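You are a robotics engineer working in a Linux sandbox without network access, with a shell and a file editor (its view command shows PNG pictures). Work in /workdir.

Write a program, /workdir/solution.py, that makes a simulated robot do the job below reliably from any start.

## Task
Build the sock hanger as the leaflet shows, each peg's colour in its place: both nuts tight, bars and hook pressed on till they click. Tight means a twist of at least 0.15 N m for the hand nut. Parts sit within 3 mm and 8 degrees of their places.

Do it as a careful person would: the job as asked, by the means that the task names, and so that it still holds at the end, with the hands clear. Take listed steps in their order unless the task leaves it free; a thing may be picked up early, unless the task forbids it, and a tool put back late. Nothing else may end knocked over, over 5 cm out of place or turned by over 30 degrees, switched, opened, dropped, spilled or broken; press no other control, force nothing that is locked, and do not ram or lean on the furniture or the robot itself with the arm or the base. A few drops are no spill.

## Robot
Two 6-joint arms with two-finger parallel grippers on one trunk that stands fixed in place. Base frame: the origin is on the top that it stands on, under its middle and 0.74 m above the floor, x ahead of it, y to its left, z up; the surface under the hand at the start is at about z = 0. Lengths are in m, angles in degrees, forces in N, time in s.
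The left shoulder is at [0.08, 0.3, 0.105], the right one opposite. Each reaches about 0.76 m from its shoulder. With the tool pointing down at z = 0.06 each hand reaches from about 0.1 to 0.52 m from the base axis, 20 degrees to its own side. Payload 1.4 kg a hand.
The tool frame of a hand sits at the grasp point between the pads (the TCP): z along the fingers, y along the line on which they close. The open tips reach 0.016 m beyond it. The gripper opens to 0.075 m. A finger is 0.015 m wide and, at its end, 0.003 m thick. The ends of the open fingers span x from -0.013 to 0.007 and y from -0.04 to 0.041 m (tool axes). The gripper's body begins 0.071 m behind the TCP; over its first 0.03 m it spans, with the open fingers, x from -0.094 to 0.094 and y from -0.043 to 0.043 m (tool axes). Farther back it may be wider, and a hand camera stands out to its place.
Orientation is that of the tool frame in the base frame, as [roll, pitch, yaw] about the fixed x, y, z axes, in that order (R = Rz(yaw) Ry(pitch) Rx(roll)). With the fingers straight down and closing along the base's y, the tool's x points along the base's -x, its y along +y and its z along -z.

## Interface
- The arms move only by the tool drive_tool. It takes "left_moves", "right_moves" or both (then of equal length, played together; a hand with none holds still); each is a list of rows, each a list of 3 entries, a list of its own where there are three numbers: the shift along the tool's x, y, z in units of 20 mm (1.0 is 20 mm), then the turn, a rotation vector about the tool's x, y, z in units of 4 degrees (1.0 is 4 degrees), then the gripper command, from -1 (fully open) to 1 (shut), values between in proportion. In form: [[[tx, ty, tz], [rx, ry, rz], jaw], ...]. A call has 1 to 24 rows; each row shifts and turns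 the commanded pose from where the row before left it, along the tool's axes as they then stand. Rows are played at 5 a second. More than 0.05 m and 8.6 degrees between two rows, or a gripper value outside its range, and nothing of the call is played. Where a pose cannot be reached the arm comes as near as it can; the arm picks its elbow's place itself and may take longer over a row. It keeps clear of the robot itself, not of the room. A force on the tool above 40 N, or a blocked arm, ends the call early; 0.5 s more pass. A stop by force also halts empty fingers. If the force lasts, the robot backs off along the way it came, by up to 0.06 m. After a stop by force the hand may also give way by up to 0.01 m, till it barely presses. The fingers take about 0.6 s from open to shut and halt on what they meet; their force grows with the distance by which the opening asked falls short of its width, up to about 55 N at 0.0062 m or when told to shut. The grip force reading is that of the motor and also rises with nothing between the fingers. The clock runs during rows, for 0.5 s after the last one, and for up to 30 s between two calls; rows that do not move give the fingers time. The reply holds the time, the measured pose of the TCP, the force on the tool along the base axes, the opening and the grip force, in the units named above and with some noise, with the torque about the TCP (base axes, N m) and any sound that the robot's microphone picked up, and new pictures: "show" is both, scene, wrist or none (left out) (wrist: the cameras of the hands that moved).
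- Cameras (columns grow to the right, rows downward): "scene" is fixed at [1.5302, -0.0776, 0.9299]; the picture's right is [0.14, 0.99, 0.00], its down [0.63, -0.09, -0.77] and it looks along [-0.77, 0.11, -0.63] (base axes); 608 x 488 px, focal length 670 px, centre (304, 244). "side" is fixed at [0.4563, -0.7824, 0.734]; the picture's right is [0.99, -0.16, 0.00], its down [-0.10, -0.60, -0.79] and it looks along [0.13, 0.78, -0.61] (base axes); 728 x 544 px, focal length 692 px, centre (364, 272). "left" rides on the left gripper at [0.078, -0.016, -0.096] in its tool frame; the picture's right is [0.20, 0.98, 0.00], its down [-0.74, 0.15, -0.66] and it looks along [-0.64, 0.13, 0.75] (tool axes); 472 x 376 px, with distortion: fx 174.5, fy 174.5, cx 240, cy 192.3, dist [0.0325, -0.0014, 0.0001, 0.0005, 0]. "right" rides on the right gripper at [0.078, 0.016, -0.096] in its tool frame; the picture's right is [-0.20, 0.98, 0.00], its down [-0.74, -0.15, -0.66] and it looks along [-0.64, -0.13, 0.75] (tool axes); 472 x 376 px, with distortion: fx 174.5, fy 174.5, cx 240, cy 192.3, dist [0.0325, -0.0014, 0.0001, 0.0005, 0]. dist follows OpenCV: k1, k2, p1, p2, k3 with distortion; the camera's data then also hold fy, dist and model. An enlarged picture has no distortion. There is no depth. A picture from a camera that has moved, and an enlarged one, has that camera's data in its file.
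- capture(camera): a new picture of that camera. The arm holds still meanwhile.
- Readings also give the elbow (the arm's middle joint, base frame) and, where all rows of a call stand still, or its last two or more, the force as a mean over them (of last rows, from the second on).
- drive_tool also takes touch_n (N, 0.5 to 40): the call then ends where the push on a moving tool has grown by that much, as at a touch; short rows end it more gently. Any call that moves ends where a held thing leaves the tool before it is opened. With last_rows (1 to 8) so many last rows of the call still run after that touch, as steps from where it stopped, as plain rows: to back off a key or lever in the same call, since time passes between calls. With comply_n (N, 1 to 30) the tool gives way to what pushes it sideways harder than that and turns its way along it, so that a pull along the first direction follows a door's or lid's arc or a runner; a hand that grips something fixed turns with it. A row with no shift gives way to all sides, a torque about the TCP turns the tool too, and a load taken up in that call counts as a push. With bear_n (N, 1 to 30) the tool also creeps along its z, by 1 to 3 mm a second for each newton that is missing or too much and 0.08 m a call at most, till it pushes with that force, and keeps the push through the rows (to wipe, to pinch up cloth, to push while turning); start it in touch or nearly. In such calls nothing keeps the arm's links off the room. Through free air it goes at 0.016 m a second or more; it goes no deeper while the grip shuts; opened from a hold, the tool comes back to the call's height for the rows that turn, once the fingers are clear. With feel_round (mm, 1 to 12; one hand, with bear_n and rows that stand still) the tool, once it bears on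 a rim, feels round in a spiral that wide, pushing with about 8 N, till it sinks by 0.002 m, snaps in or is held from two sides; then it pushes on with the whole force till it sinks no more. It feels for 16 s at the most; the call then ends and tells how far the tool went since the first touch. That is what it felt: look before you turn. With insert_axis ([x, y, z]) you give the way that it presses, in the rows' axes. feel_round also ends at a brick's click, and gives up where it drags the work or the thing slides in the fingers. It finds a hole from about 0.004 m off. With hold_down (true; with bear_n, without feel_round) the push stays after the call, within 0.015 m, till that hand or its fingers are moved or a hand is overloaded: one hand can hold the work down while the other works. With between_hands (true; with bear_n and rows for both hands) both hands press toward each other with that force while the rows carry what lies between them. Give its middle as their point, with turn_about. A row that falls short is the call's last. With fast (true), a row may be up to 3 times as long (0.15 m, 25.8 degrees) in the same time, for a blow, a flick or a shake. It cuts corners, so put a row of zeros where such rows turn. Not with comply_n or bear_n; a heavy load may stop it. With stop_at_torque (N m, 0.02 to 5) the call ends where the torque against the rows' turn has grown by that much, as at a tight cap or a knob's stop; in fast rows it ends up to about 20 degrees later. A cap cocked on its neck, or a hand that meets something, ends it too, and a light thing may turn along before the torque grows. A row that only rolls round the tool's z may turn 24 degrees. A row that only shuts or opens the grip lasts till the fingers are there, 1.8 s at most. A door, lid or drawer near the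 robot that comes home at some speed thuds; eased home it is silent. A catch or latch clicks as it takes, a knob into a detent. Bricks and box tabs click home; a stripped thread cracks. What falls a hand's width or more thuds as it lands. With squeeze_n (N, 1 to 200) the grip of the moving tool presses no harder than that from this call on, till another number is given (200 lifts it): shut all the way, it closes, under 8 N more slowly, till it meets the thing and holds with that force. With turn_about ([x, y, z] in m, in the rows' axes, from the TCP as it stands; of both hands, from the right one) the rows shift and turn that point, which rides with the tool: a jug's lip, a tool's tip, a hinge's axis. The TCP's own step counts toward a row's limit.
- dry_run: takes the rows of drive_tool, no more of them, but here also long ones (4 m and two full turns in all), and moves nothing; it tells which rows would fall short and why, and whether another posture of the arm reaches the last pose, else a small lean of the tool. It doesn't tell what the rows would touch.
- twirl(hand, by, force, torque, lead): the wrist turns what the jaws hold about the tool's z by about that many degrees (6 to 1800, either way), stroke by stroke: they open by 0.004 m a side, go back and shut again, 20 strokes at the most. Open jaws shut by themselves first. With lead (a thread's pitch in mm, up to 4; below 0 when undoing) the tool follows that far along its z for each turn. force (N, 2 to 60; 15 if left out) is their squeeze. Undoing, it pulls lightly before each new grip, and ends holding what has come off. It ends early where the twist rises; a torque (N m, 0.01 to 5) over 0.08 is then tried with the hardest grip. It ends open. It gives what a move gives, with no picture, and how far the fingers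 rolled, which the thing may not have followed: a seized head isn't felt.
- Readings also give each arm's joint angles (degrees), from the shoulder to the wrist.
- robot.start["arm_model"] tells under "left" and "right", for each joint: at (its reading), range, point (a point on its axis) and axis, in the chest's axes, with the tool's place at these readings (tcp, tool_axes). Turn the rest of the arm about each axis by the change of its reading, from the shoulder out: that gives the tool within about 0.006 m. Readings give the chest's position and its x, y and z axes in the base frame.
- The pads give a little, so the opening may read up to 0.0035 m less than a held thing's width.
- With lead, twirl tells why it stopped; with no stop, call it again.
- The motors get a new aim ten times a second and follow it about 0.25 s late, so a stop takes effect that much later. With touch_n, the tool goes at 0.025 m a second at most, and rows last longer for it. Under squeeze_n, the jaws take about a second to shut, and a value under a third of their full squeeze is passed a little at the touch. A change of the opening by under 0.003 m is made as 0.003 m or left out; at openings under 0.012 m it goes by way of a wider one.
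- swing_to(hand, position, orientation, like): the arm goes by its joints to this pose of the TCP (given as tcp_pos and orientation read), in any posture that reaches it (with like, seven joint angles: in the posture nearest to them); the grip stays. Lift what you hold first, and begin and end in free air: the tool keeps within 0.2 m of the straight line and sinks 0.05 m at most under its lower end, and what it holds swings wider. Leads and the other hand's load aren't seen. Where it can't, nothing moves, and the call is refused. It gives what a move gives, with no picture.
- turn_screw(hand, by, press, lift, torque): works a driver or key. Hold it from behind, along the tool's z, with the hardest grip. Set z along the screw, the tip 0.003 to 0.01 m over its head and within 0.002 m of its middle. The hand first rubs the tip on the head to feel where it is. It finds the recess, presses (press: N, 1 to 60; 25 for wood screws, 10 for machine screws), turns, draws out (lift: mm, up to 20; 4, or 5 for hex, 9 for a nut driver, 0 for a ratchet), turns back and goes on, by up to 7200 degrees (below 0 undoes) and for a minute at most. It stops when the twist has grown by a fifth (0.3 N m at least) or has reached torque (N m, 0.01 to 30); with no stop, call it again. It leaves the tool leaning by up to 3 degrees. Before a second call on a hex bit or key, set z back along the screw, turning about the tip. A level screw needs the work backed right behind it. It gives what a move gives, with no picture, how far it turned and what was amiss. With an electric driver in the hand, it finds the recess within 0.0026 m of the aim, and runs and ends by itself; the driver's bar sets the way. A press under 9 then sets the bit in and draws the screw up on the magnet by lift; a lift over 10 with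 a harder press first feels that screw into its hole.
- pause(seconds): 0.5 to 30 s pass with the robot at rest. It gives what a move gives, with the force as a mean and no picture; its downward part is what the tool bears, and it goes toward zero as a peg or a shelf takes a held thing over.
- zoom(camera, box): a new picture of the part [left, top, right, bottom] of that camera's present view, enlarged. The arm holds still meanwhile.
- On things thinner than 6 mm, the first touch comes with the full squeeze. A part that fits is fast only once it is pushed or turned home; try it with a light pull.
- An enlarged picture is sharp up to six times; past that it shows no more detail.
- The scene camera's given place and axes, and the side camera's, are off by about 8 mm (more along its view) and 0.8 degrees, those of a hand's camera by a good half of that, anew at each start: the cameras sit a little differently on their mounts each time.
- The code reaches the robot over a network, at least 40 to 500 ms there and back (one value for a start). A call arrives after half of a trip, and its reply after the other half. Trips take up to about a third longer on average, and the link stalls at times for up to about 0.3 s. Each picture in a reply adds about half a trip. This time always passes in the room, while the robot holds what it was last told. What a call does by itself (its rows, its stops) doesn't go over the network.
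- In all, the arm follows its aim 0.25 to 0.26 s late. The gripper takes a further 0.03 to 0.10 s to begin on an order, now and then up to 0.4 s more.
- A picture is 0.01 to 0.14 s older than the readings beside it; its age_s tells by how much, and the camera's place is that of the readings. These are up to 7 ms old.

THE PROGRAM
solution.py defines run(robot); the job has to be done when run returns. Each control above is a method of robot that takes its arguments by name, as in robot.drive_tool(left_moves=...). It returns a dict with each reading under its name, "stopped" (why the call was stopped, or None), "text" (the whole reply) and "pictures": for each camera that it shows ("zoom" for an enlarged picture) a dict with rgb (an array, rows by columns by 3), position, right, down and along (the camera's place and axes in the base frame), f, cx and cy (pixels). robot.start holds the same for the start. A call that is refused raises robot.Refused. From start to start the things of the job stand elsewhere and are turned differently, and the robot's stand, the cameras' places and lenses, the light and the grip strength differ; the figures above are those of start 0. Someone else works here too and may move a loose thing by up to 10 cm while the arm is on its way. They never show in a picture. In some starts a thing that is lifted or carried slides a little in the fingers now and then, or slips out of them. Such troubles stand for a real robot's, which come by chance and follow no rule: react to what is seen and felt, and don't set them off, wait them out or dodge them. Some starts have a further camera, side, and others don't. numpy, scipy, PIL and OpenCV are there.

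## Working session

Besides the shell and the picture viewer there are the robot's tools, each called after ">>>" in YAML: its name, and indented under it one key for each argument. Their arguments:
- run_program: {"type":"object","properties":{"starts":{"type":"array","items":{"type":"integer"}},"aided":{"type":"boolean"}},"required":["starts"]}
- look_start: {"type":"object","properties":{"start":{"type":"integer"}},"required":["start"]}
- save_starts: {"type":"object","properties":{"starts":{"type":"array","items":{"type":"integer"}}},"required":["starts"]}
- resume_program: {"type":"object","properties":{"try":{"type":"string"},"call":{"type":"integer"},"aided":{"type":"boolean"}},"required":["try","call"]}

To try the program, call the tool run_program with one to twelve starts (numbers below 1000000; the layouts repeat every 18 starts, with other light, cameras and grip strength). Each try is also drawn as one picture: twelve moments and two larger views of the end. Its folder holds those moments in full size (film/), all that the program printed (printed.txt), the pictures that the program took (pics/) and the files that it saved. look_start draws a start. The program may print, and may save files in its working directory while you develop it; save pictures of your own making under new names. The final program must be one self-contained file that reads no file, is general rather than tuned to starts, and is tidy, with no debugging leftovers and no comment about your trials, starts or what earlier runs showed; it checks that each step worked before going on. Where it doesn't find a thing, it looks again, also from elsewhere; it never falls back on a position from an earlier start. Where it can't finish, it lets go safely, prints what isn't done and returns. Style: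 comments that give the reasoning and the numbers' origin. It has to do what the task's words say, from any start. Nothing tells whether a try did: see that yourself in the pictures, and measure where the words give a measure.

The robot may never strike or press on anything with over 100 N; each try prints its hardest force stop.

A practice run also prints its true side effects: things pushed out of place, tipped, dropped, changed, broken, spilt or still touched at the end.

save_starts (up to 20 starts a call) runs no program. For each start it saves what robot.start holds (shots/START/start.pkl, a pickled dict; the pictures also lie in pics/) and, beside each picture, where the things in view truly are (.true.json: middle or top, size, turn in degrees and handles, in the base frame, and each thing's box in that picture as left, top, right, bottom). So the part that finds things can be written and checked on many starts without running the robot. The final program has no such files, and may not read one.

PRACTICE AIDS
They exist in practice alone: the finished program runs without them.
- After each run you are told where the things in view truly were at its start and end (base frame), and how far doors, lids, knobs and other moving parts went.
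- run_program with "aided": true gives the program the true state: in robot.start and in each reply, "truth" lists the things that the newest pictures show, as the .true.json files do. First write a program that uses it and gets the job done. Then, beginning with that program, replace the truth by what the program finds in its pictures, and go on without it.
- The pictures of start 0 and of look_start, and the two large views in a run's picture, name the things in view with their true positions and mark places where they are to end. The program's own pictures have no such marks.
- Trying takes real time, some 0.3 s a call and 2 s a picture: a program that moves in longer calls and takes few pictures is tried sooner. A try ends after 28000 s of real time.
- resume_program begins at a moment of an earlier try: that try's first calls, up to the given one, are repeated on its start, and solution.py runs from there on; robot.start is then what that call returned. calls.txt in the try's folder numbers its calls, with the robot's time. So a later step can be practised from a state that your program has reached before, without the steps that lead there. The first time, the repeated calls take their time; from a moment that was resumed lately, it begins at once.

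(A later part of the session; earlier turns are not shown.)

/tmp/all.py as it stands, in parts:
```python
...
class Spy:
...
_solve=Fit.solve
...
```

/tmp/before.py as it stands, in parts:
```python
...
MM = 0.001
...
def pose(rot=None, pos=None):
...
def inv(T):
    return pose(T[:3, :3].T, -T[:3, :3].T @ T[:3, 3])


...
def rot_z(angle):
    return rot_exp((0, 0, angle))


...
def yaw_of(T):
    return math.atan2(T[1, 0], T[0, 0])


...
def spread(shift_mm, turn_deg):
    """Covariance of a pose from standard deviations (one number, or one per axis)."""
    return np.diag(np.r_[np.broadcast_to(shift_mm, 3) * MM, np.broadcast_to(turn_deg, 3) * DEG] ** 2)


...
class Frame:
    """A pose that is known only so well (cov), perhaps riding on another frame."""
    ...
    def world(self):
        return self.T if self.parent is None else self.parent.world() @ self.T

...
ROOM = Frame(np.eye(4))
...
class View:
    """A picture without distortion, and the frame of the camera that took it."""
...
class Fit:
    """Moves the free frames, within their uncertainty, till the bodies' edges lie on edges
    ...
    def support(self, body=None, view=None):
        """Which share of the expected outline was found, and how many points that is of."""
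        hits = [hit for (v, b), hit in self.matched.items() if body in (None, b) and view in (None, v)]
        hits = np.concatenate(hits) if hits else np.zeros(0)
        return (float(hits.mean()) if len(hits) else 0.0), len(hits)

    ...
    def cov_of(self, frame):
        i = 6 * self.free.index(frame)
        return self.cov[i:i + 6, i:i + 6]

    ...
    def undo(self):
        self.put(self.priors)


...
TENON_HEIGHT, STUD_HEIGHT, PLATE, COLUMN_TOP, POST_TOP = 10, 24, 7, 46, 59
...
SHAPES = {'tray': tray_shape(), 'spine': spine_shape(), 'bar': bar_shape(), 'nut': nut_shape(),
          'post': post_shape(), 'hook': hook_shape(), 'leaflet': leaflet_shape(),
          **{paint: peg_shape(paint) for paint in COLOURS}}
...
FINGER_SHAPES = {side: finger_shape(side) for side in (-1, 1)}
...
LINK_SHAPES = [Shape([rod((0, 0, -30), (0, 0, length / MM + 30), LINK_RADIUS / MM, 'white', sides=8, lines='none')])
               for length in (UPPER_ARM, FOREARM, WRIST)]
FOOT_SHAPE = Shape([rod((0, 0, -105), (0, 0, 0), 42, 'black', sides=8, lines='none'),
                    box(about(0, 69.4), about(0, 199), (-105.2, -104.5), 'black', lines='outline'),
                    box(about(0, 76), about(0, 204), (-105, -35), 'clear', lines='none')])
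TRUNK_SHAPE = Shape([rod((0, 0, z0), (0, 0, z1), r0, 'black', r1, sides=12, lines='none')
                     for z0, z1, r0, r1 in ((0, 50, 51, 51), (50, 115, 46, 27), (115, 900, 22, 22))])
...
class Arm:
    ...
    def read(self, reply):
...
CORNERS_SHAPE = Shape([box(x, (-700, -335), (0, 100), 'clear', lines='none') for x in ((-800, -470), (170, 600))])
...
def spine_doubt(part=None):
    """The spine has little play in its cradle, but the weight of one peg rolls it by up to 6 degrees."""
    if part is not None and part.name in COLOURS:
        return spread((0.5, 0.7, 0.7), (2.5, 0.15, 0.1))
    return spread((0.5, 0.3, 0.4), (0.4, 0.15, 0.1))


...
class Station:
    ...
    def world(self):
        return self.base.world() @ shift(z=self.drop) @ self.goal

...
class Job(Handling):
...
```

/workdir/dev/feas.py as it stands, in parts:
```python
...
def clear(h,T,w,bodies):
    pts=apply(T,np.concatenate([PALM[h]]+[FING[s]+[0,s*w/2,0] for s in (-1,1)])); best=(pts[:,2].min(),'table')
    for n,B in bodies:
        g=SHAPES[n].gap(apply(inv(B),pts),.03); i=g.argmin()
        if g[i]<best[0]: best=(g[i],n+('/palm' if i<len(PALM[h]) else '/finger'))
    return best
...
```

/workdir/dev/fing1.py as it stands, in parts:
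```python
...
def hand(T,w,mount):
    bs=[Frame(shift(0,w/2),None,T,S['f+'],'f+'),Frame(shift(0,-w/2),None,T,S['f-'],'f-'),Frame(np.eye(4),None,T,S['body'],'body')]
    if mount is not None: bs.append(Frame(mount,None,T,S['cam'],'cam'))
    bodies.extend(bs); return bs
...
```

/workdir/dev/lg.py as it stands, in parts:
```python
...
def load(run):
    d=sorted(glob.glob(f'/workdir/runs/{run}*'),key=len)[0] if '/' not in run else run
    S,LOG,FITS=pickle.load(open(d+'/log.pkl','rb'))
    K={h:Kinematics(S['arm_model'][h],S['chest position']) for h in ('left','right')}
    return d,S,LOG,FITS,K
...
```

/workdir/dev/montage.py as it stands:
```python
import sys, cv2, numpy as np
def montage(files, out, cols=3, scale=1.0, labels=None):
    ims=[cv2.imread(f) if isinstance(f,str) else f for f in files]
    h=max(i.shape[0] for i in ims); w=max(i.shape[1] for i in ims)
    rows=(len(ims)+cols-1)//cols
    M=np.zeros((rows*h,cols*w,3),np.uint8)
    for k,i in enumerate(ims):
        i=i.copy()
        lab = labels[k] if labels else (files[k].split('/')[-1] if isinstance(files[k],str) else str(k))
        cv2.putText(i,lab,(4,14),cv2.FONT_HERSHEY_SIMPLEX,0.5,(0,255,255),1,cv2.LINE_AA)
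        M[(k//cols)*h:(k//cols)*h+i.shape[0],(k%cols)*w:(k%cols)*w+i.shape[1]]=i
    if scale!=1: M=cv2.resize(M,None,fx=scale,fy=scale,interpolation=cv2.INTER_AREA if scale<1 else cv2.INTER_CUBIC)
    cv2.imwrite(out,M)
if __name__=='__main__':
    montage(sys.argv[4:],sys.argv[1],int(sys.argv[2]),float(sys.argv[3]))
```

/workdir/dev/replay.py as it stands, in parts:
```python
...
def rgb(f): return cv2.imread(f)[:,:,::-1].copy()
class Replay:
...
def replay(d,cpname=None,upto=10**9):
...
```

```bash
cd /workdir && cat dev/replay.py; cat dev/hooks.py | head -120; sed -n 1,132p src/50_things.py | grep -n -i -E "bar|hook|post|tenon" 
```

```text
"""Replays a logged run offline: calls get the logged replies, whatever their arguments."""
import sys,os,glob,json,pickle
os.chdir('/workdir')
exec(compile(''.join(open(f).read() for f in sorted(glob.glob('src/*.py'))+['dev/hooks.py']),'/tmp/all.py','exec'))
open('/tmp/all.py','w').write(''.join(open(f).read() for f in sorted(glob.glob('src/*.py'))+['dev/hooks.py']))
sys.path.insert(0,'/workdir/dev')
from montage import montage
class End(BaseException): pass
NOSIDE=['046','060']
def rgb(f): return cv2.imread(f)[:,:,::-1].copy()
class Replay:
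    class Refused(Exception): pass
    def __init__(s,d,upto=10**9):
        s.d=d=d if '/' in d else 'runs/'+d; S,s.log,s.fits=pickle.load(open(d+'/log.pkl','rb')); s.i=0; s.upto=upto
        S['pictures']={os.path.basename(f)[4:-4]:dict(json.load(open(f[:-4]+'.json')),rgb=rgb(f)) for f in glob.glob(d+'/pics/000_*.png')}
        if os.path.basename(d)[:3] in NOSIDE: S['pictures'].pop('side',None)
        s.start=S
        fs=sorted(glob.glob(d+'/pics/*_zoom.png'),key=lambda f:int(os.path.basename(f).split('_')[0])); ns=[e[0] for e in s.log if e[1]=='zoom']
        s.files=dict(zip(ns,fs[len(fs)-len(ns):]))
    def seek(s,n): s.i=[e[0] for e in s.log].index(n+1)
    def __getattr__(s,name):
        if name.startswith('__'): raise AttributeError(name)
        def g(**kw):
            if s.i>=len(s.log) or s.log[s.i][0]>s.upto: raise End('end of log')
            n,nm,k,r,note=s.log[s.i]
            if nm!=name or k.get('camera')!=kw.get('camera'): raise End(f'diverged at {n}: logged {nm} {k.get("camera")}, asked {name} {kw.get("camera")}')
            s.i+=1; r=dict(r)
            if nm=='zoom': r['pictures']={'zoom':dict(r['pictures']['zoom'],rgb=rgb(s.files[n]))}
            return r
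        return g
def replay(d,cpname=None,upto=10**9):
    global CHECKPOINT
    LINES.clear(); LOG.clear(); FITS.clear()
    r=Replay(d,upto); rb=Spy(r)
    if cpname:
        CHECKPOINT=base64.b64encode(open(cpname if '/' in cpname else f'{r.d}/cp_{cpname}.pkl','rb').read()); c=restore(rb)
        if rb.n<r.log[-1][0]: r.seek(rb.n)
    else: c=Job(rb); rb.cell=c
    return c
def checkpoint(c,name): pass
def overlay(view,bodies,scene,scale=1,spacing=3):
    im=cv2.resize(view.rgb[:,:,::-1].copy(),None,fx=scale,fy=scale,interpolation=cv2.INTER_CUBIC)
    scene=[b for b in scene if view.shows(b)]
    for b in bodies:
        if not view.shows(b): continue
        o=Outline(view,b,scene,spacing/scale)
        for (u,v),pl in zip(o.start,o.plain):
            im[min(int((v+.5)*scale),im.shape[0]-1),min(int((u+.5)*scale),im.shape[1]-1)]=(0,255,0) if pl else (255,0,255)
    return im
def put(a,q,w=None):
    q=a.joints(q) if np.ndim(q)==2 else q
    a.q=a.reading_for(q); a.q=a.reading_for(q); a.place()
    if w is not None:
        a.width=w
        for f,s in zip(a.fingers,(-1,1)): f.T=shift(y=s*w/2)


# ================= DEV HOOKS =================
import pickle,time,traceback
np.set_printoptions(precision=2,suppress=True,linewidth=190)
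LOG=[]; FITS=[]; MMD=np.array([1e3]*3+[1/DEG]*3)
KIT=pose(rot_z(-45*DEG),(0.5165,-0.0075,0))
def at(u,v,z,a=0): return KIT@pose(rot_z(a*DEG),np.array([u,v,z])*MM)
def kp(u,v,z,heading,tilt,roll=0): return KIT@pose(pointing(heading*DEG,tilt*DEG,roll*DEG),np.array([u,v,z])*MM)
class Spy:
    me=None
    def __init__(s,robot): s.r=robot; s.start=robot.start; s.Refused=robot.Refused; s.n=0; s.t=robot.start.get('time',0); s.note={}; Spy.me=s; s.cell=None
    def __getattr__(s,name):
        if name.startswith('__'): raise AttributeError(name)
        f=getattr(s.r,name)
        def g(**kw):
            r=f(**kw); s.n+=1; s.t=r.get('time',s.t)
            rec={k:v for k,v in r.items() if k!='pictures'}
            rec['pictures']={c:{k:v for k,v in p.items() if k!='rgb'} for c,p in (r.get('pictures') or {}).items()}
            for p in (r.get('pictures') or {}).values(): p['call']=s.n
            LOG.append((s.n,name,kw,rec,dict(s.note,wall=time.time())))
            if r.get('stopped'): say('STOPPED',name,r['stopped'])
            extra=[k for k in r if k not in KNOWN and name!='zoom']
            extra=[k for k in extra if not k.startswith('stop')]
            if extra: say('EXTRA',{k:r[k] for k in extra})
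            return r
        return g
    def save(s):
        pickle.dump(({k:v for k,v in s.start.items() if k!='pictures'},LOG,FITS),open('log.pkl','wb'))
KNOWN={'stopped','text','time','pictures','chest position','chest axes','truth'}|{h+'_'+k for h in('left','right') for k in('tcp_pos','orientation','wrist_force','wrist_torque','grip_width','grasp_force','joint angles','elbow','mean force')}|{h+" joints allow a turn about the tool's z of" for h in('left','right')}
LINES=[]
def say(*a):
    LINES.append(f'[{Spy.me.n} {Spy.me.t:.0f}s] '+' '.join(str(x) for x in a))
_vinit=View.__init__
def _vi(self,picture,eye):
    _vinit(self,picture,eye); self.call=picture.get('call',0); self.pic={k:v for k,v in picture.items() if k!='rgb'}
View.__init__=_vi
_solve=Fit.solve
def _fs(self,tries=1):
    t=time.process_time(); _solve(self,tries)
    FITS.append(dict(n=Spy.me.n,views=[(v.call,v.pic,v.eye.world()) for v in self.views],bodies=[(b.name,b.world(),b in self.bodies,b in self.free) for b in self.scene],
        sup={(v.call,self.scene.index(b)):(float(h.mean()) if len(h) else 0,len(h)) for (v,b),h in self.matched.items()},free=[(f.name,f.world(),np.sqrt(np.diag(self.cov_of(f)))) for f in self.free],strayed=self.strayed(),
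        arms={a.side:(a.q.copy(),a.hand.T.copy(),a.camera.frame.T.copy(),a.width) for a in Spy.me.cell.arms} if Spy.me.cell else {},cpu=time.process_time()-t,note=dict(Spy.me.note)))
    st=self.strayed().reshape(-1,6)*MMD
    say('fit',len(FITS)-1,'%.2f/%d'%self.support()+('' if self.agrees() else ' BAD'+str([round(self.support(None,v)[0],2) for v in self.views]))+(' x%d'%tries if tries>1 else ''),' '.join(f'{f.name or "cam"}:{np.linalg.norm(x[:3]):.1f},{np.linalg.norm(x[3:]):.1f}'+('(%.2f/%d)'%self.support(f) if f.shape is not None else '') for f,x in zip(self.free,st)),'cpu%.1f'%FITS[-1]['cpu'])
    return self
Fit.solve=_fs
def guarded(fn,tail=25):
    def run(robot):
        rb=Spy(robot)
        try: fn(rb)
        except Exception: say(traceback.format_exc()[-900:])
        finally:
            rb.save(); open('trace.txt','w').write('\n'.join(LINES)+'\n'); print('\n'.join(LINES[-tail:] if tail else [l for l in LINES if '] fit ' not in l][-12:]))
    return run
ROW=[['blue','yellow','yellow','blue','blue'],['yellow','red','blue','yellow','red']]
def known_survey(rb):
    c=TOP()(rb); rb.cell=c
    c.tray=c.add('tray',KIT.copy()); c.spine=c.add('spine',at(0,0,88))
    for i in range(4): c.add('bar',at(222.7+41*i,0,20))
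    for r in (0,1):
        for i in range(5): c.add(ROW[r][i],at(RACK_ROWS[r],46*(i-2),76))
    c.add('nut',at(30,100,8)); c.add('nut',at(-30,100,8)); c.add('post',at(-335.3,55,8,90)); c.add('hook',at(-335.2,-85,8))
    for t in c.things[1:]: t.T=inv(KIT)@t.T; t.parent=c.tray
    V=[View(rb.start['pictures'][k.name],k.frame) for k in c.fixed]; refs=list(c.things)
    c.leaflet=L=c.add('leaflet',at(-74,-173,0)); L.cov=spread((12,8,.01),(.01,.01,5))
    for v in V: c.keep(Fit([v],refs,c.scene(),[v.eye]).solve())
    best=None
    for a in (-8,-4,0,4,8):
        for u in (-60,-75,-90):
            L.T=at(u,-175,0,a); L.cov=spread((6,6,.01),(.01,.01,2)); f=Fit(V,[L],c.scene(),[L]); _solve(f); s=f.support()[0]
            if best is None or s>best[0]: best=(s,L.T)
    L.T=best[1]; say('leaflet',round(best[0],2),pose_step(KIT,L.T)*MMD)
    return c
def who(c,a,q,w,load=None):
    S=c.scene(); g0=c.gaps(a,q[None],w,ignore=S,load=load,reach=.03).min(); out={'own':round(g0*1e3,1)} if g0<.0299 else {}
    for b in S:
        g=c.gaps(a,q[None],w,ignore=[x for x in S if x is not b],load=load,reach=.03).min()
        if g<g0-1e-6: out[b.name+str(S.index(b))]=round(g*1e3,1)
    return {k:float(v) for k,v in out.items()}
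_route=Cell.route
def _rt(self,arm,goal,opening,*a):
    t=time.process_time()
    try:
        r=_route(self,arm,goal,opening,*a)
        for q in (arm.joints(),goal) if r is None else (): say('noroute',q/DEG,who(self,arm,q,opening,arm.load))
        return r
    finally:
        if time.process_time()-t>2: say('route cpu %.1f'%(time.process_time()-t))
Cell.route=_rt
import io,base64,zlib
def _shared():
    d={'shape:'+k:v for k,v in SHAPES.items()}; d.update({'fs%d'%k:v for k,v in FINGER_SHAPES.items()}); d.update({'ls%d'%k:v for k,v in enumerate(LINK_SHAPES)})
    d.update(foot=FOOT_SHAPE,trunk=TRUNK_SHAPE,robot=Spy.me,room=ROOM,unknown=UNKNOWN_SHAPE); d.update({'cls:'+k:v for k,v in globals().items() if isinstance(v,type) and v.__module__==Cell.__module__}); return d
def checkpoint(c,name):
    ids={id(v):k for k,v in _shared().items()}
    class P(pickle.Pickler):
        def persistent_id(s,o): return ids.get(id(o))
    f=io.BytesIO(); P(f,4).dump((Spy.me.n,c)); open(f'cp_{name}.pkl','wb').write(zlib.compress(f.getvalue())); say('checkpoint',name)
def restore(rb):
    sh=_shared()
    class U(pickle.Unpickler):
        def persistent_load(s,k): return sh[k]
    rb.n,c=U(io.BytesIO(zlib.decompress(base64.b64decode(CHECKPOINT)))).load(); rb.cell=c
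    for a in c.arms:
        if len(a.errors)==24:
            C=np.diag(np.r_[np.zeros(18),(.5*a.SLACK_SIZE)**2,np.zeros(6)]); ix=np.r_[0:18,24:30]; C[np.ix_(ix,ix)]=a.cov; a.cov=C; a.errors=np.r_[a.errors[:18],a.SLACK_SIZE,a.errors[18:]]; a.slack=np.zeros(6)
    c.__class__=TOP()
    for t in c.things[1:]:
        if t.parent is None: t.parent=ROOM
    c.tray.parent=ROOM; c.arms[1].kin.low[0]=-48*DEG
    if not hasattr(c,'leaflet_home'): c.leaflet_home=None
    c.missed=[]
    if not hasattr(c,'fast'): c.fast=set(); c.colours=COLOURS
    if not hasattr(c,'ends'): c.ends={t:[Station(t.parent,pose(rot_z(k*math.pi),t.T[:3,3]*(1,1,t.name!='bar')),.01,.003) for k in (0,1)] for t in c.things if t.parent not in (ROOM,c.tray)}
    for a in c.arms:
        a.held=getattr(a,'held',0); a.extremes=np.concatenate([a.palm.shape.solids[0].corners[4:], a.palm.shape.solids[-1].corners[::2]])
        if not hasattr(a,'first_cov'): a.first_cov=np.diag(a.ERROR_SIZES**2)
        if not hasattr(a,'lag_var'): a.lag,a.lag_var,a.seen_at,a.strayed=a.LAG.copy(),np.tile(0.3*a.BAND,(2,1))**2,a.q,0.0
    if type(rb.r).__name__=='Mock': rb.r.adopt(c)
8:TENONS, STUD, SPINE_EYE, BAR_EYE, BAR_END, BEAM = (80, 135), 38, 170.1, 81.8, 94.7, 14
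9:TENON_HEIGHT, STUD_HEIGHT, PLATE, COLUMN_TOP, POST_TOP = 10, 24, 7, 46, 59
42:        for x in side * np.array(TENONS):
44:                       taper(about(x, 8), about(0, 8), 8, about(x, 6.3), about(0, 6.3), TENON_HEIGHT, 'white')]
48:def bar_shape():
52:        solids += eye(about(0, 19.7), about(side * BAR_EYE, 25.7), (0, BEAM), 4, 'teal')
68:def post_shape():
71:                  rod((0, 0, 57.5), (0, 0, POST_TOP), 5, 'grey', 4.1), hole(-STUD, PLATE, 3.4), hole(STUD, PLATE, 3.4)])
74:def hook_shape():
93:SHAPES = {'tray': tray_shape(), 'spine': spine_shape(), 'bar': bar_shape(), 'nut': nut_shape(),
94:          'post': post_shape(), 'hook': hook_shape(), 'leaflet': leaflet_shape(),
124:# The arm's three links and its foot as round bars, and the post between the arms.
```

```bash
cd /workdir && cat > dev/flush2.py <<'EOF'
"""Refits the checks of bars and hooks with only the height free."""
exec(open('/workdir/dev/replay.py').read())
import re
_R={}
def rebuild(run,k):
    if run not in _R:
        _R.clear(); r=Replay(run); _R[run]=(r,Job(Spy(r)))
    r,c=_R[run]; F=r.fits[k]; st=F['strayed'].reshape(-1,6)
    side=F['free'][0][0]; hand=Frame(F['arms'][side][1],spread(2,0.4),name=side)
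    frames=[]; fi=li=pa=0; tray=spine=None; tcp=hand.T[:3,3]
    for i,(name,T,fitted,free) in enumerate(F['bodies']):
        par=ROOM
        if name=='palm': sh=c.arms[pa].palm.shape; par=hand if c.arms[pa].side==side else ROOM; pa+=1
        elif name=='finger': sh=FINGER_SHAPES[(-1,1)[fi%2]]; par=hand if c.arms[fi//2].side==side else ROOM; fi+=1
        elif name=='link': sh=LINK_SHAPES[li%len(LINK_SHAPES)]; li+=1
        elif name=='foot': sh=FOOT_SHAPE
        elif name=='trunk': sh=TRUNK_SHAPE
        elif name=='corners': sh=CORNERS_SHAPE
        else:
            sh=SHAPES[name]
            par=ROOM if name in('tray','leaflet') else spine if spine is not None and name!='spine' and T[2,3]>0.08 else tray
        f=Frame(inv(par.world())@T,None,par,sh,name); f.fitted,f.isfree=fitted,free; frames.append(f)
        if name=='tray': tray=f
        if name=='spine': spine=f
    views=[]; free=[hand]
    for j,(call,pic,eye) in enumerate(F['views']):
        own=np.linalg.norm(eye[:3,3]-tcp)<0.2
        e=Frame(inv(hand.T)@eye,None,hand) if own else Frame(eye,spread((0.6,0.6,2),0.04))
        views.append(View(dict(pic,rgb=rgb(r.files[call])),e))
        if not own: free.append(e)
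    part=next(f for f in frames if f.isfree and f.name!='spine')
    spine.cov=spine_doubt(part)
    return views,[f for f in frames if f.fitted],frames,free,part,spine
def cases(runs):
    rows=pickle.load(open('/tmp/flush.pkl','rb'))
    for row in rows:
        if row[0][:3] in runs:
            L=[l for l in open(f'runs/{row[0]}/trace.txt') if l.startswith(f'[{row[1]} ')]
            i=max(i for i,l in enumerate(L) if re.match(r'\[\d+ \d+s\] (bar|hook) \[',l))
            yield row,int(L[i-1].split('fit ')[1].split()[0])
if __name__=='__main__':
    out=[]
    for row,k in cases(sys.argv[1].split(',')):
        if row[3]=='nosnap': continue
        try: views,bodies,scene,free,part,spine=rebuild(row[0],k)
        except Exception as e: print(row[:4],'ERR',e); continue
        z0=0 if part.name=='bar' else COLUMN_TOP*MM
        x=min([-135,-80,0,80,135],key=lambda x:abs(x*MM-part.T[0,3]))
        res=[]
        for vs in (views,views[:1],views[1:]):
            keep=[f.T.copy() for f in free+[spine]]
            part.T=pose(rot_z(yaw_of(part.T)),(x*MM,0,z0+0.6*MM)); part.cov=spread((.1,.1,2),(.1,.1,1))
            fit=Fit(vs,bodies,scene,free+[part,spine]); _solve(fit)
            res+=[(part.T[2,3]-z0)*1e3,math.sqrt(fit.cov_of(part)[2,2])*1e3,fit.support(part)[0]]; fit.undo()
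        out.append((*row[:5],x,row[7],*res)); print(*row[:5],x,row[7],np.round(res,2),flush=True)
    pickle.dump(out,open(f'/tmp/flush2_{sys.argv[1]}.pkl','wb'))
EOF
export OMP_NUM_THREADS=1 OPENBLAS_NUM_THREADS=1
(python3 dev/flush2.py 060 > /tmp/f060.txt 2>&1 &); python3 dev/flush2.py 061 > /tmp/f061.txt 2>&1; sleep 20; head -30 /tmp/f061.txt; wc -l /tmp/f06*.txt
```

```text
061_start123 147 bar loose  -135 1.07 [0.96 0.12 0.94 1.26 0.27 0.74 0.87 0.16 0.99]
061_start123 185 bar loose  -80 1.61 [1.19 0.1  0.87 1.43 0.16 0.55 1.02 0.14 0.96]
061_start123 213 bar loose  80 1.38 [1.32 0.12 0.93 1.37 0.2  0.57 1.21 0.18 0.98]
061_start123 263 bar loose  135 1.44 [1.24 0.12 0.97 1.74 0.18 0.76 0.78 0.19 0.98]
061_start123 332 bar fast right 135 -0.08 [ 0.09  0.11  0.89  0.4   0.18  0.77 -0.08  0.19  0.98]
061_start123 334 bar fast left -135 1.05 [ 0.49  0.12  0.84 -0.14  0.56  0.68  0.12  0.14  0.99]
061_start123 367 bar fast right 80 -0.36 [-0.1   0.1   0.9  -0.32  0.2   0.81  0.02  0.16  0.99]
061_start123 396 bar fast right -80 0.03 [ 0.06  0.1   0.84  2.83  0.24  0.63 -0.07  0.14  0.92]
061_start123 1096 hook loose  0 1.36 [0.29 0.2  0.83 1.53 0.38 0.62 0.29 0.23 0.96]
061_start123 1125 hook fast left 0 0.42 [-0.84  0.19  0.82 -0.28  0.33  0.59 -1.21  0.25  0.88]
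061_start124 119 bar loose  -135 1.25 [1.3  0.1  0.94 1.06 0.26 0.78 1.35 0.14 0.96]
061_start124 142 bar loose  -80 1.18 [1.11 0.09 0.96 0.98 0.17 0.85 1.17 0.12 0.98]
061_start124 169 bar loose  80 1.31 [1.43 0.1  0.88 1.29 0.19 0.74 1.46 0.15 0.9 ]
061_start124 202 bar loose  135 1.43 [1.1  0.12 0.85 1.77 0.23 1.   0.85 0.16 0.91]
061_start124 300 bar fast left -135 0.07 [ 0.07  0.1   0.75 -1.08  0.56  0.69  0.06  0.12  0.83]
061_start124 354 bar fast right 135 0.07 [0.19 0.1  0.9  0.11 0.19 0.87 0.33 0.17 0.93]
061_start124 392 bar fast right 80 0.04 [ 0.1   0.09  0.87 -0.28  0.2   0.81  0.24  0.14  0.91]
061_start124 416 bar fast right -80 0.06 [0.12 0.08 0.86 0.21 0.22 0.71 0.12 0.12 0.99]
061_start124 1093 hook loose  0 1.58 [1.31 0.15 0.87 1.27 0.27 0.7  1.19 0.19 0.94]
061_start124 1125 hook fast left 0 0.18 [ 0.08  0.17  0.92 -0.57  0.27  0.84  0.31  0.21  0.96]
061_start125 121 bar loose  -135 0.85 [0.99 0.1  0.92 1.06 0.25 0.75 1.03 0.14 0.98]
061_start125 147 bar loose  -80 1.11 [1.28 0.08 0.93 1.44 0.15 0.79 1.3  0.1  0.99]
061_start125 174 bar loose  80 1.2 [1.09 0.1  0.96 1.32 0.2  0.78 0.92 0.13 0.99]
061_start125 202 bar loose  135 1.44 [0.97 0.11 0.92 1.58 0.18 0.53 0.84 0.14 0.99]
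061_start125 279 bar fast right 135 0.02 [-0.2   0.1   0.9   0.35  0.2   0.82 -0.09  0.14  0.99]
061_start125 281 bar fast left -135 0.18 [ 0.04  0.09  0.83 -1.59  0.56  0.78  0.07  0.11  0.99]
061_start125 321 bar fast right 80 0.05 [-0.12  0.08  0.9   0.23  0.21  0.74 -0.22  0.11  0.99]
061_start125 346 bar fast right -80 0.01 [ 0.06  0.07  0.8   1.14  0.24  0.57 -0.02  0.1   0.99]
061_start125 1049 hook loose  0 1.38 [0.56 0.15 0.83 1.46 0.32 0.74 0.44 0.17 0.97]
061_start125 1076 hook fast left 0 0.27 [-0.33  0.15  0.89  0.29  0.29  0.74 -0.6   0.17  0.97]
  108 /tmp/f060.txt
  110 /tmp/f061.txt
  218 total
```

```bash
cd /workdir && sleep 5; cat > /tmp/st.py <<'EOF'
import pickle,numpy as np
np.set_printoptions(precision=2,suppress=True,linewidth=200)
for run in ('060','061'):
    R=pickle.load(open(f'/tmp/flush2_{run}.pkl','rb'))
    print(run)
    for name in ('bar','hook'):
        for kind in ('loose','fast'):
            for j,lab in ((6,'old'),(7,'both'),(13,'fixed')):
                z=np.array([r[j] for r in R if r[2]==name and r[3]==kind])
                print('  ',name,kind,lab,len(z),np.percentile(z,[0,5,25,50,75,95,100]))
    for r in R:
        if r[2]=='bar' and ((r[3]=='fast' and r[13]>0.4) or (r[3]=='loose' and r[13]<0.7)): print(r[:6],np.array(r[6:]))
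EOF
python3 /tmp/st.py
```

```text
060
   bar loose old 44 [0.47 0.74 1.09 1.19 1.29 1.48 1.77]
   bar loose both 44 [0.89 0.92 1.09 1.17 1.26 1.39 1.98]
   bar loose fixed 44 [-0.46 -0.06  0.78  0.95  1.1   1.29  1.34]
   bar fast old 44 [-2.05 -1.29 -0.16  0.02  0.1   0.4   0.79]
   bar fast both 44 [-0.89 -0.4  -0.16 -0.04  0.11  0.54  1.9 ]
   bar fast fixed 44 [-0.81 -0.42 -0.25 -0.16  0.08  1.17  1.77]
   hook loose old 10 [0.7  0.74 0.84 0.98 1.31 1.77 2.  ]
   hook loose both 10 [0.1  0.25 0.59 0.99 1.35 1.92 1.95]
   hook loose fixed 10 [-0.11 -0.02  0.5   0.97  1.36  2.02  2.05]
   hook fast old 10 [-1.05 -0.7   0.07  0.18  0.38  0.62  0.78]
   hook fast both 10 [-0.93 -0.77 -0.44 -0.05  0.06  0.82  1.1 ]
   hook fast fixed 10 [-1.42 -1.17 -0.51 -0.2   0.17  1.03  1.49]
('060_start13', 180, 'bar', 'loose', '', 80) [1.3  0.98 0.1  0.98 1.42 0.19 0.9  0.68 0.14 0.99]
('060_start14', 186, 'bar', 'loose', '', 135) [1.59 1.03 0.1  1.   1.84 0.16 0.91 0.55 0.14 1.  ]
('060_start16', 168, 'bar', 'loose', '', 80) [1.33 1.07 0.12 0.86 1.67 0.22 0.83 0.53 0.17 0.87]
('060_start16', 194, 'bar', 'loose', '', 135) [1.24 0.89 0.15 0.89 2.47 0.24 0.93 0.6  0.18 0.9 ]
('060_start28', 261, 'bar', 'fast', 'right', 135) [-0.12  0.56  0.12  0.8   0.67  0.19  0.59  0.45  0.16  0.82]
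('060_start28', 263, 'bar', 'fast', 'left', -135) [-2.05 -0.89  0.49  0.8  -1.37  0.52  0.82  0.6   2.    0.  ]
('060_start28', 300, 'bar', 'fast', 'right', 80) [-0.49  0.24  0.1   0.8  -0.07  0.18  0.85  0.69  0.15  0.76]
('060_start29', 136, 'bar', 'loose', '', -135) [0.68 1.25 0.19 0.75 1.31 0.27 0.79 0.1  0.57 0.75]
('060_start29', 249, 'bar', 'loose', '', -80) [ 0.81  1.82  0.15  0.49  2.28  0.19  0.63 -0.09  0.35  0.62]
('060_start29', 273, 'bar', 'loose', '', 80) [ 1.15  1.19  0.15  0.67  1.4   0.22  0.82 -0.46  0.52  0.63]
('060_start29', 308, 'bar', 'loose', '', 135) [ 1.21  1.98  0.17  0.46  3.02  0.21  0.4  -0.4   0.37  0.63]
('060_start29', 364, 'bar', 'fast', 'right', 135) [-0.67  0.42  0.2   0.76  0.94  0.21  0.77  1.25  0.78  0.8 ]
('060_start29', 366, 'bar', 'fast', 'left', -135) [-1.32  1.31  0.31  0.65  0.05  0.5   0.57  1.77  0.39  0.85]
('060_start29', 401, 'bar', 'fast', 'right', 80) [-1.54 -0.51  0.2   0.83 -0.86  0.19  0.89  1.4   0.47  0.89]
('060_start29', 429, 'bar', 'fast', 'right', -80) [-1.13  1.9   0.26  0.78  1.96  0.26  0.77  0.6   2.    0.  ]
061
   bar loose old 44 [0.43 0.64 0.92 1.16 1.29 1.46 1.61]
   bar loose both 44 [0.73 0.92 1.07 1.18 1.36 1.75 2.31]
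   bar loose fixed 44 [-0.2   0.43  0.77  1.    1.22  1.51  1.66]
   bar fast old 44 [-1.61 -1.28 -0.38 -0.12  0.05  0.7   1.44]
   bar fast both 44 [-0.87 -0.51 -0.12  0.06  0.35  1.81  2.3 ]
   bar fast fixed 44 [-1.51 -0.56 -0.15 -0.03  0.45  1.58  2.92]
   hook loose old 11 [1.03 1.04 1.12 1.29 1.46 2.04 2.5 ]
   hook loose both 11 [-0.5  -0.13  0.43  0.97  1.68  3.81  4.38]
   hook loose fixed 11 [-1.24 -0.64  0.37  0.93  2.27  4.22  4.99]
   hook fast old 11 [-0.85 -0.73 -0.38  0.09  0.17  0.34  0.42]
   hook fast both 11 [-1.13 -0.99 -0.77 -0.2   0.66  2.54  3.25]
   hook fast fixed 11 [-2.04 -1.62 -0.9  -0.21  1.01  2.76  3.65]
('061_start126', 216, 'bar', 'loose', '', 135) [0.79 1.77 0.14 0.81 2.14 0.17 0.78 0.53 0.34 0.92]
('061_start126', 269, 'bar', 'fast', 'right', 135) [-0.47  1.26  0.19  0.85  1.29  0.19  0.82  1.52  0.45  0.92]
('061_start126', 271, 'bar', 'fast', 'left', -135) [ 0.03  0.45  0.18  0.78 -0.38  0.51  0.76  1.03  0.25  0.85]
('061_start126', 300, 'bar', 'fast', 'right', 80) [-1.    0.55  0.2   0.93  0.86  0.23  0.87  1.08  0.41  1.  ]
('061_start126', 326, 'bar', 'fast', 'right', -80) [0.09 1.28 0.16 0.86 1.77 0.26 0.76 1.21 0.23 0.93]
('061_start127', 249, 'bar', 'loose', '', 135) [0.89 0.73 0.15 0.83 1.52 0.25 0.93 0.46 0.2  0.87]
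('061_start127', 317, 'bar', 'fast', 'left', -135) [1.44 1.07 0.14 0.62 0.29 0.48 0.65 1.55 0.18 0.75]
('061_start127', 377, 'bar', 'fast', 'right', -80) [-0.17  1.94  0.14  0.75  2.6   0.26  0.68  0.94  0.17  0.73]
('061_start130', 179, 'bar', 'loose', '', 80) [1.24 0.98 0.1  0.83 1.35 0.19 0.83 0.57 0.15 0.87]
('061_start132', 176, 'bar', 'loose', '', 80) [1.14 0.92 0.12 0.93 1.45 0.2  0.79 0.42 0.2  0.95]
('061_start132', 207, 'bar', 'loose', '', 135) [1.46 1.06 0.13 0.93 2.06 0.19 0.71 0.46 0.21 0.95]
('061_start28', 421, 'bar', 'fast', 'left', -135) [-1.54 -0.87  0.51  0.76 -1.41  0.53  0.8   0.6   2.    0.  ]
('061_start28', 455, 'bar', 'fast', 'right', 80) [-0.41  0.12  0.1   0.82 -0.24  0.18  0.85  0.4   0.14  0.78]
('061_start593456', 195, 'bar', 'loose', '', -80) [0.43 1.67 0.13 0.9  2.05 0.17 0.62 0.65 0.34 1.  ]
('061_start593456', 219, 'bar', 'loose', '', 80) [0.72 1.44 0.16 0.87 2.92 0.33 0.61 0.38 0.44 0.89]
('061_start593456', 245, 'bar', 'loose', '', 135) [ 1.07  2.28  0.19  0.57  3.08  0.21  0.5  -0.2   0.35  0.71]
('061_start593456', 299, 'bar', 'fast', 'right', 135) [-0.21  1.9   0.22  0.7   2.3   0.21  0.64  2.53  0.94  1.  ]
('061_start593456', 301, 'bar', 'fast', 'left', -135) [-1.61  0.62  0.31  0.71 -2.23  0.55  0.71  1.58  0.41  0.93]
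('061_start593456', 341, 'bar', 'fast', 'right', 80) [-1.14  0.97  0.21  0.78  0.63  0.19  0.73  2.92  0.43  1.  ]
('061_start593456', 380, 'bar', 'fast', 'right', -80) [-0.31  2.3   0.26  0.6   2.93  0.25  0.51  1.57  0.56  0.88]
```

```bash
cd /workdir && ls runs/062_start142 runs/063_start142; awk '$1>=225 && $1<=330' runs/062_start142/calls.txt | cut -c1-150; cat dev/probe.py
```

```text
runs/062_start142:
calls.txt
film
film.png
pics
printed.txt
solution.py

runs/063_start142:
calls.txt
film
film.png
pics
printed.txt
solution.py
225 406.5 s zoom
226 407.2 s zoom
227 409.6 s drive_tool
228 410.1 s zoom
229 411.7 s swing_to
230 414.6 s drive_tool
231 416.4 s drive_tool
232 417.6 s swing_to
233 418.8 s swing_to
234 420.0 s swing_to
235 421.2 s swing_to
236 422.5 s swing_to
237 423.8 s swing_to
238 425.1 s swing_to
239 426.4 s swing_to
240 427.6 s swing_to
241 428.8 s swing_to
242 430.2 s swing_to
243 431.5 s swing_to
244 432.8 s swing_to
245 434.0 s swing_to
246 435.3 s swing_to
247 436.5 s swing_to
248 437.8 s swing_to
249 439.1 s swing_to
250 440.3 s swing_to
251 441.5 s swing_to
252 442.9 s swing_to
253 444.1 s swing_to
254 445.3 s swing_to
255 446.5 s swing_to
256 447.9 s drive_tool
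257 449.4 s drive_tool
258 450.6 s drive_tool
259 452.2 s drive_tool
260 453.4 s drive_tool
261 455.1 s drive_tool
262 455.5 s zoom
263 456.3 s zoom
264 458.9 s pause
265 459.4 s zoom
266 460.1 s zoom
267 461.1 s zoom
268 461.8 s zoom
269 468.4 s drive_tool
270 470.2 s drive_tool
271 472.0 s pause
272 472.6 s zoom
273 473.3 s zoom
274 475.4 s drive_tool
275 477.1 s pause
276 477.6 s zoom
277 479.2 s swing_to
278 481.4 s drive_tool
279 483.1 s drive_tool
280 484.3 s swing_to
281 485.6 s swing_to
282 486.8 s swing_to
283 488.1 s swing_to
284 489.5 s swing_to
285 490.8 s swing_to
286 492.0 s swing_to
287 493.3 s swing_to
288 494.6 s swing_to
289 495.9 s swing_to
290 497.2 s swing_to
291 498.4 s swing_to
292 499.6 s swing_to
293 501.0 s drive_tool
294 502.2 s drive_tool
295 503.8 s drive_tool
296 504.3 s zoom
297 505.0 s zoom
298 507.7 s pause
299 508.1 s zoom
300 508.8 s zoom
301 512.4 s drive_tool
302 512.9 s zoom
303 513.6 s zoom
304 515.9 s drive_tool
305 516.4 s zoom
306 518.1 s swing_to
307 520.8 s drive_tool
308 522.0 s drive_tool
309 523.2 s swing_to
310 524.4 s swing_to
311 525.6 s swing_to
312 527.0 s swing_to
313 528.3 s swing_to
314 529.6 s swing_to
315 530.8 s swing_to
316 532.0 s swing_to
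317 533.2 s swing_to
318 535.9 s drive_tool
319 537.1 s drive_tool
320 538.7 s drive_tool
321 539.2 s zoom
322 539.9 s zoom
323 541.2 s zoom
324 541.9 s zoom
325 549.3 s drive_tool
326 552.5 s drive_tool
327 553.1 s zoom
328 553.8 s zoom
329 556.0 s drive_tool
330 556.5 s zoom
import numpy as np
def box(pic, point, half):
    R=np.array([pic['right'],pic['down'],pic['along']],float)
    l=R@(np.array(point)-np.array(pic['position']))
    c=np.array([pic['cx'],pic['cy']])+pic['f']*l[:2]/l[2]
    h=pic['f']*half/l[2]
    H,W=np.shape(pic['rgb'])[:2]
    return [int(max(0,c[0]-h*W/H)),int(max(0,c[1]-h)),int(min(W,c[0]+h*W/H)),int(min(H,c[1]+h))]
def run(robot):
    print(robot.start.get('text'))
    print(robot.start.get('stopped'))
    for cam in ('scene','side'):
        p=robot.capture(camera=cam)['pictures'][cam]
        robot.zoom(camera=cam,box=box(p,POINT,HALF))
    robot.capture(camera='left')
    print(robot.pause(seconds=1)['text'])
```

```bash
cd /workdir && grep -h "EXTRA" runs/0[3-6]*/trace.txt | sed 's/^\[[^]]*\]//' | sort | uniq -c | sort -rn | head -20; cat > /tmp/sn.py <<'EOF'
import glob,re,collections
for f in sorted(glob.glob('/workdir/runs/0[3-9]*/trace.txt')):
    run=f.split('/')[-2]; L=open(f).read().split('\n'); seq=[]; state=None; cur=[]
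    for i,line in enumerate(L):
        m=re.match(r'\[(\d+) \d+s\] *(.*)',line)
        if not m: continue
        t=m[2]
        if t.startswith('press '):
            if state!='press': cur=[]; seq.append(cur)
            cur.append(t.split()[1][0].upper()+t.split()[2][0]); state='press'
        elif t.startswith('push'): state='push'
        elif t.startswith('EXTRA') and 'snap' in t:
            n=re.match(r'\[(\d+) \d+s\] *(.*)',L[i+1]); 
            if n and n[2].startswith('push'): cur.append(n[2].split()[1][0]+str(round(float(n[2].split()[2]))))
            else: seq.append(['OUTSIDE',m[1],L[i+1][:50]])
    odd=[s for s in seq if s[0]=='OUTSIDE' or sum(x[0].isupper() for x in s)!=sum(x[0].islower() for x in s)]
    if odd: print(run,seq)
EOF
python3 /tmp/sn.py
```

```text
    462  EXTRA {'heard': 'snap'}
     19  EXTRA {'right hand out of reach, approached as far as the arm can': "row 1 (row 1: the arm can't take that pose from this posture; short by 0.0 m and 3.0 degrees)"}
      9  EXTRA {'heard': 'thud'}
      5  EXTRA {'left hand out of reach, approached as far as the arm can': "row 1 (row 1: the arm can't take that pose from this posture; short by 0.0 m and 3.0 degrees)"}
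      3  EXTRA {'the right forearm leant on something, up to 12 N': ''}
      2  EXTRA {'the right forearm leant on something, up to 6 N': ''}
      1  EXTRA {'the right forearm leant on something, up to 8 N': ''}
      1  EXTRA {'the right forearm leant on something, up to 22 N': ''}
      1  EXTRA {'the right forearm leant on something, up to 15 N': ''}
      1  EXTRA {'the right forearm leant on something, up to 14 N': ''}
      1  EXTRA {'the right forearm leant on something, up to 11 N': ''}
      1  EXTRA {'the left forearm leant on something, up to 6 N': ''}
      1  EXTRA {'right hand out of reach, approached as far as the arm can': 'row 4 (row 4: the arm would meet the other arm; short by 0.004 m and 0.0 degrees)'}
      1  EXTRA {'right hand out of reach, approached as far as the arm can': "row 3 (row 3: the arm would meet the robot's body; short by 0.003 m and 1.0 degrees)", 'the right forearm leant on something, up to 20 N': ''}
      1  EXTRA {'left hand out of reach, approached as far as the arm can': 'row 5 (row 5: the arm would meet the other arm; short by 0.007 m and 3.0 degrees)'}
      1  EXTRA {'left hand out of reach, approached as far as the arm can': 'row 4 (row 4: joint 4 at its end (1 is at the shoulder); short by 0.015 m and 4.0 degrees)'}
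      1  EXTRA {'left hand out of reach, approached as far as the arm can': 'row 3 (row 3: the arm would meet the other arm; short by 0.003 m and 1.0 degrees)'}
      1  EXTRA {'left hand out of reach, approached as far as the arm can': 'row 20 (row 20: the arm would meet the other arm; short by 0.006 m and 2.0 degrees)'}
      1  EXTRA {'left hand out of reach, approached as far as the arm can': 'row 18 (row 18: the arm would meet the other arm; short by 0.008 m and 2.0 degrees)', 'the left wrist leant on something, up to 8 N': ''}
      1  EXTRA {'left hand out of reach, approached as far as the arm can': 'row 1 (row 1: the arm would meet the other arm; short by 0.003 m and 0.0 degrees)'}
039_start1 [['Rb', 'Lb', 'Rb', 'Lb', 'Rb', 'Lb']]
040_start1 [['Rb', 'Rb']]
041_start15 [['Rb', 'Lb', 'r7', 'l15'], ['Rb', 'r13'], ['Rb', 'Rb', 'r25'], ['Lh', 'l15']]
043_start0 [['Rb', 'Rb', 'Rb', 'Rb', 'Lh', 'l17']]
043_start1 [['Rb', 'Lb', 'r25', 'l29'], ['Rb', 'r13'], ['Rb', 'r13'], ['Lh']]
044_start0 [['Rb', 'Lb', 'r25', 'l18'], ['Rb', 'r13'], ['Rb', 'Rb', 'Rb', 'Rb']]
044_start17 [['Rb', 'Lb', 'r22', 'l14'], ['Rb', 'r13'], ['Rb', 'Rb', 'r25'], ['Lh', 'l19']]
045_start4 [['Rb', 'Lb', 'l15'], ['Rb', 'Lb', 'r23'], ['Rb', 'r17'], ['Rb', 'r13'], ['Lh', 'l15']]
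054_start44 [['Rb', 'Lb', 'l19'], ['Rb', 'Lb', 'r28'], ['Rb', 'r22'], ['Rb', 'r22'], ['Lh', 'l19']]
054_start50 [['Rb', 'Lb', 'l23'], ['Rb', 'Lb', 'r27'], ['Rb', 'r20'], ['Rb', 'r13'], ['Lh', 'l15']]
061_start124 [['Rb', 'Lb', 'l30'], ['Rb', 'Lb', 'r22'], ['Rb', 'r20'], ['Rb', 'r13'], ['Lh', 'l18']]
```

```bash
cd /workdir && f=$(ls shots/*/pics/*scene.true.json | head -1); python3 -c "
import json,sys
d=json.load(open('$f'))
print(type(d), (d.keys() if isinstance(d,dict) else len(d)))
for t in (d if isinstance(d,list) else d.get('things',d))[:14]: print(t)
"; sed -n 120,160p dev/hooks.py; cat dev/e34.py | head -60
```

```text
<class 'dict'> dict_keys(['time_s', 'things'])
{'name': 'hanging peg', 'centre': [0.387, 0.187, 0.055], 'size': [0.013, 0.024, 0.073], 'yaw': 135.0, 'tilt': 0, 'foot_top_z': [0.018, 0.091], 'box': [341, 201, 353, 232]}
{'name': 'hanging peg', 'centre': [0.29, 0.089, 0.055], 'size': [0.013, 0.024, 0.073], 'yaw': 135.0, 'tilt': 0, 'foot_top_z': [0.018, 0.091], 'box': [291, 179, 302, 209]}
{'name': 'hanging peg', 'centre': [0.324, 0.185, 0.055], 'size': [0.013, 0.024, 0.073], 'yaw': 135.0, 'tilt': 0, 'foot_top_z': [0.018, 0.091], 'box': [335, 185, 347, 215]}
{'name': 'hanging peg', 'centre': [0.42, 0.219, 0.055], 'size': [0.013, 0.024, 0.073], 'yaw': 135.0, 'tilt': 0, 'foot_top_z': [0.018, 0.091], 'box': [359, 209, 371, 240]}
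{'name': 'hanging peg', 'centre': [0.322, 0.122, 0.055], 'size': [0.013, 0.024, 0.073], 'yaw': 135.0, 'tilt': 0, 'foot_top_z': [0.018, 0.091], 'box': [307, 186, 319, 208]}
{'name': 'hanging peg', 'centre': [0.356, 0.218, 0.055], 'size': [0.013, 0.024, 0.073], 'yaw': 135.0, 'tilt': 0, 'foot_top_z': [0.018, 0.091], 'box': [353, 192, 365, 223]}
{'name': 'hanging peg', 'centre': [0.259, 0.12, 0.055], 'size': [0.013, 0.024, 0.073], 'yaw': 135.0, 'tilt': 0, 'foot_top_z': [0.018, 0.091], 'box': [303, 171, 314, 201]}
{'name': 'hanging peg', 'centre': [0.355, 0.154, 0.055], 'size': [0.013, 0.024, 0.073], 'yaw': 135.0, 'tilt': 0, 'foot_top_z': [0.018, 0.091], 'box': [324, 194, 336, 225]}
{'name': 'hanging peg', 'centre': [0.389, 0.25, 0.055], 'size': [0.013, 0.024, 0.073], 'yaw': 135.0, 'tilt': 0, 'foot_top_z': [0.018, 0.091], 'box': [370, 199, 383, 226]}
{'name': 'hanging peg', 'centre': [0.291, 0.153, 0.055], 'size': [0.013, 0.024, 0.073], 'yaw': 135.0, 'tilt': 0, 'foot_top_z': [0.018, 0.091], 'box': [319, 178, 330, 208]}
{'name': 'hanger post', 'centre': [0.318, 0.269, 0.038], 'size': [0.1, 0.022, 0.059], 'yaw': -135.0, 'tilt': 0, 'foot_top_z': [0.008, 0.067], 'box': [362, 191, 396, 223]}
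{'name': 'cross bar', 'centre': [0.761, -0.252, 0.027], 'size': [0.019, 0.189, 0.014], 'yaw': 135.0, 'tilt': 0, 'foot_top_z': [0.02, 0.034], 'box': [92, 349, 177, 414]}
{'name': 'cross bar', 'centre': [0.732, -0.223, 0.027], 'size': [0.019, 0.189, 0.014], 'yaw': 135.0, 'tilt': 0, 'foot_top_z': [0.02, 0.034], 'box': [110, 335, 194, 398]}
{'name': 'cross bar', 'centre': [0.703, -0.194, 0.027], 'size': [0.019, 0.189, 0.014], 'yaw': 135.0, 'tilt': 0, 'foot_top_z': [0.02, 0.034], 'box': [128, 322, 211, 383]}
    if type(rb.r).__name__=='Mock': rb.r.adopt(c)
    return c
def TOP(): return globals().get('Job') or Handling
def names(c,n): return [t for t in c.things if t.name==n]
def truth(rb,name):
    for e in LOG[::-1]:
        if 'truth' in e[3]: return [t for t in e[3]['truth'] if name in str(t.get('name'))]

def tilt(T): return round(math.degrees(math.acos(-T[2,2]))),round(math.degrees(math.atan2(T[1,2],T[0,2]))),(apply(T,(.006,0,.016))*1e3).round()

def stages(c,first=None,last=None,skip=()):
    N='ready read parked staged loose bars post nut1 nut2 blue yellow red over back hook end'.split(); S=[(n,f) for n,(w,f) in zip(N,c.steps())]
    for n,f in S[N.index(first) if first else 0:N.index(last)+1 if last else None]:
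        if n not in skip: t=time.process_time(); f(); checkpoint(c,n); say('cpu',round(time.process_time()-t))
HM=[]
# bars only: some are turned over on purpose, some let fall, to exercise the recovery
def main(rb):
    c=Job(rb); rb.cell=c
    rng=np.random.default_rng(int(abs(sum(rb.start['right_tcp_pos'])*1e5))+SEED); state={'jaw':None,'done':set(),'k':0}
    _attach=Handling.attach; _play=Arm.play; _bring=Handling.bring; _leave=Handling.leave; _rel=Handling.relocate
    def attach(self,arm,part,hold):
        _attach(self,arm,part,hold)
        if part.name=='bar' and id(part) not in state['done']:
            state[id(part)]=(arm.hand.T[:3,3].copy(),rng.uniform(.02,.07))
        state['done'].add(id(part))
    class R:
        Refused=rb.Refused
        def __init__(s,k,jaw): s.k,s.jaw=k,jaw
        def swing_to(s,**kw): return rb.swing_to(**kw)
        def drive_tool(s,**kw):
            for key in kw:
                if key.endswith('_moves'):
                    for row in kw[key][-2:]: row[2]=s.jaw
            return rb.drive_tool(**kw)
    def play(self,aims,**o):
        p=self.load; doom=state.get(id(p)); aims=list(aims)
        if doom and len(aims)>1:
            d=np.linalg.norm((self.base()@self.kin.tool(np.array([q+self.bend(q) for q in aims])))[:,:3,3]-doom[0],axis=1)
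            if d.max()>doom[1]:
                k=int(np.argmax(d>doom[1])); del state[id(p)]; jaw=1-2*(self.held+.012)/FULL_OPENING
                self.robot=R(k,jaw)
                try: _play(self,aims[:k+2],**o)
                finally: self.robot=rb
                self.jaw=jaw; self.load=None; p.T,p.parent=p.world(),ROOM; self.bear()
                say('DROP',p.name,round(doom[1]*1e3),(pose_step(c.tray.T,p.T)[:3]*1e3).round())
                raise Trouble(f'the {p.name} was let fall')
        return _play(self,aims,**o)
    def bring(self,parts,ends):
        if parts[0].name=='bar':
            state['k']+=1
            if FLIP[state['k']-1]:
                b=min(parts,key=lambda b:b.T[0,3]); state['done'].add(id(b)); b.T=b.T@pose(rot_y(math.pi),(0,0,BEAM*MM)); parts=[b]; say('FLIP')
        return _bring(self,parts,ends)
    def leave(self,arm,end):
        if isinstance(end,Pivot): say('PIVOT',end.pitch,end.slope,(end.spot.goal[:3,3]*1e3).round(),round(yaw_of(end.spot.goal)/DEG))
        return _leave(self,arm,end)
    def relocate(self,part):
        _rel(self,part); T=inv(c.tray.T)@part.world(); say('FOUND',(T[:3,3]*1e3).round(),'lean',round(lean_of(T)/DEG),'yaw',round(math.atan2(T[1,1],T[0,1])/DEG)-90)
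    _follow=Arm.follow
    def follow(self,path,pace=1.0,free=True,**o):
        r=_follow(self,path,pace,free,**o)
        if pace==.35:
            say('SWEPT',r['stopped'],self.width,self.force); c.snap(c.fixed[0],cube(self.hand.T[:3,3],.16))
        return r
    Handling.attach,Arm.play,Handling.bring,Handling.leave,Handling.relocate,Arm.follow=attach,play,bring,leave,relocate,follow
    FLIP=rng.permutation([1,1,0,0]); FLIP=[FLIP[0] or FLIP[3],FLIP[1],FLIP[2],0]
    if type(rb.r).__name__=='Mock':
        c=known_survey(rb); c.colours=COLOURS; left,right=c.arms
        left.slide(shift(z=0.04) @ left.hand.T); right.slide(shift(0, -0.01, 0.03) @ right.hand.T); c.rest(right)
        stages(c,'parked','loose')
    else: stages(c,None,'loose')
    say('summary',len([l for l in LINES if 'TROUBLE' in l]),'troubles')
SEED=0
run=guarded(main,1)
```

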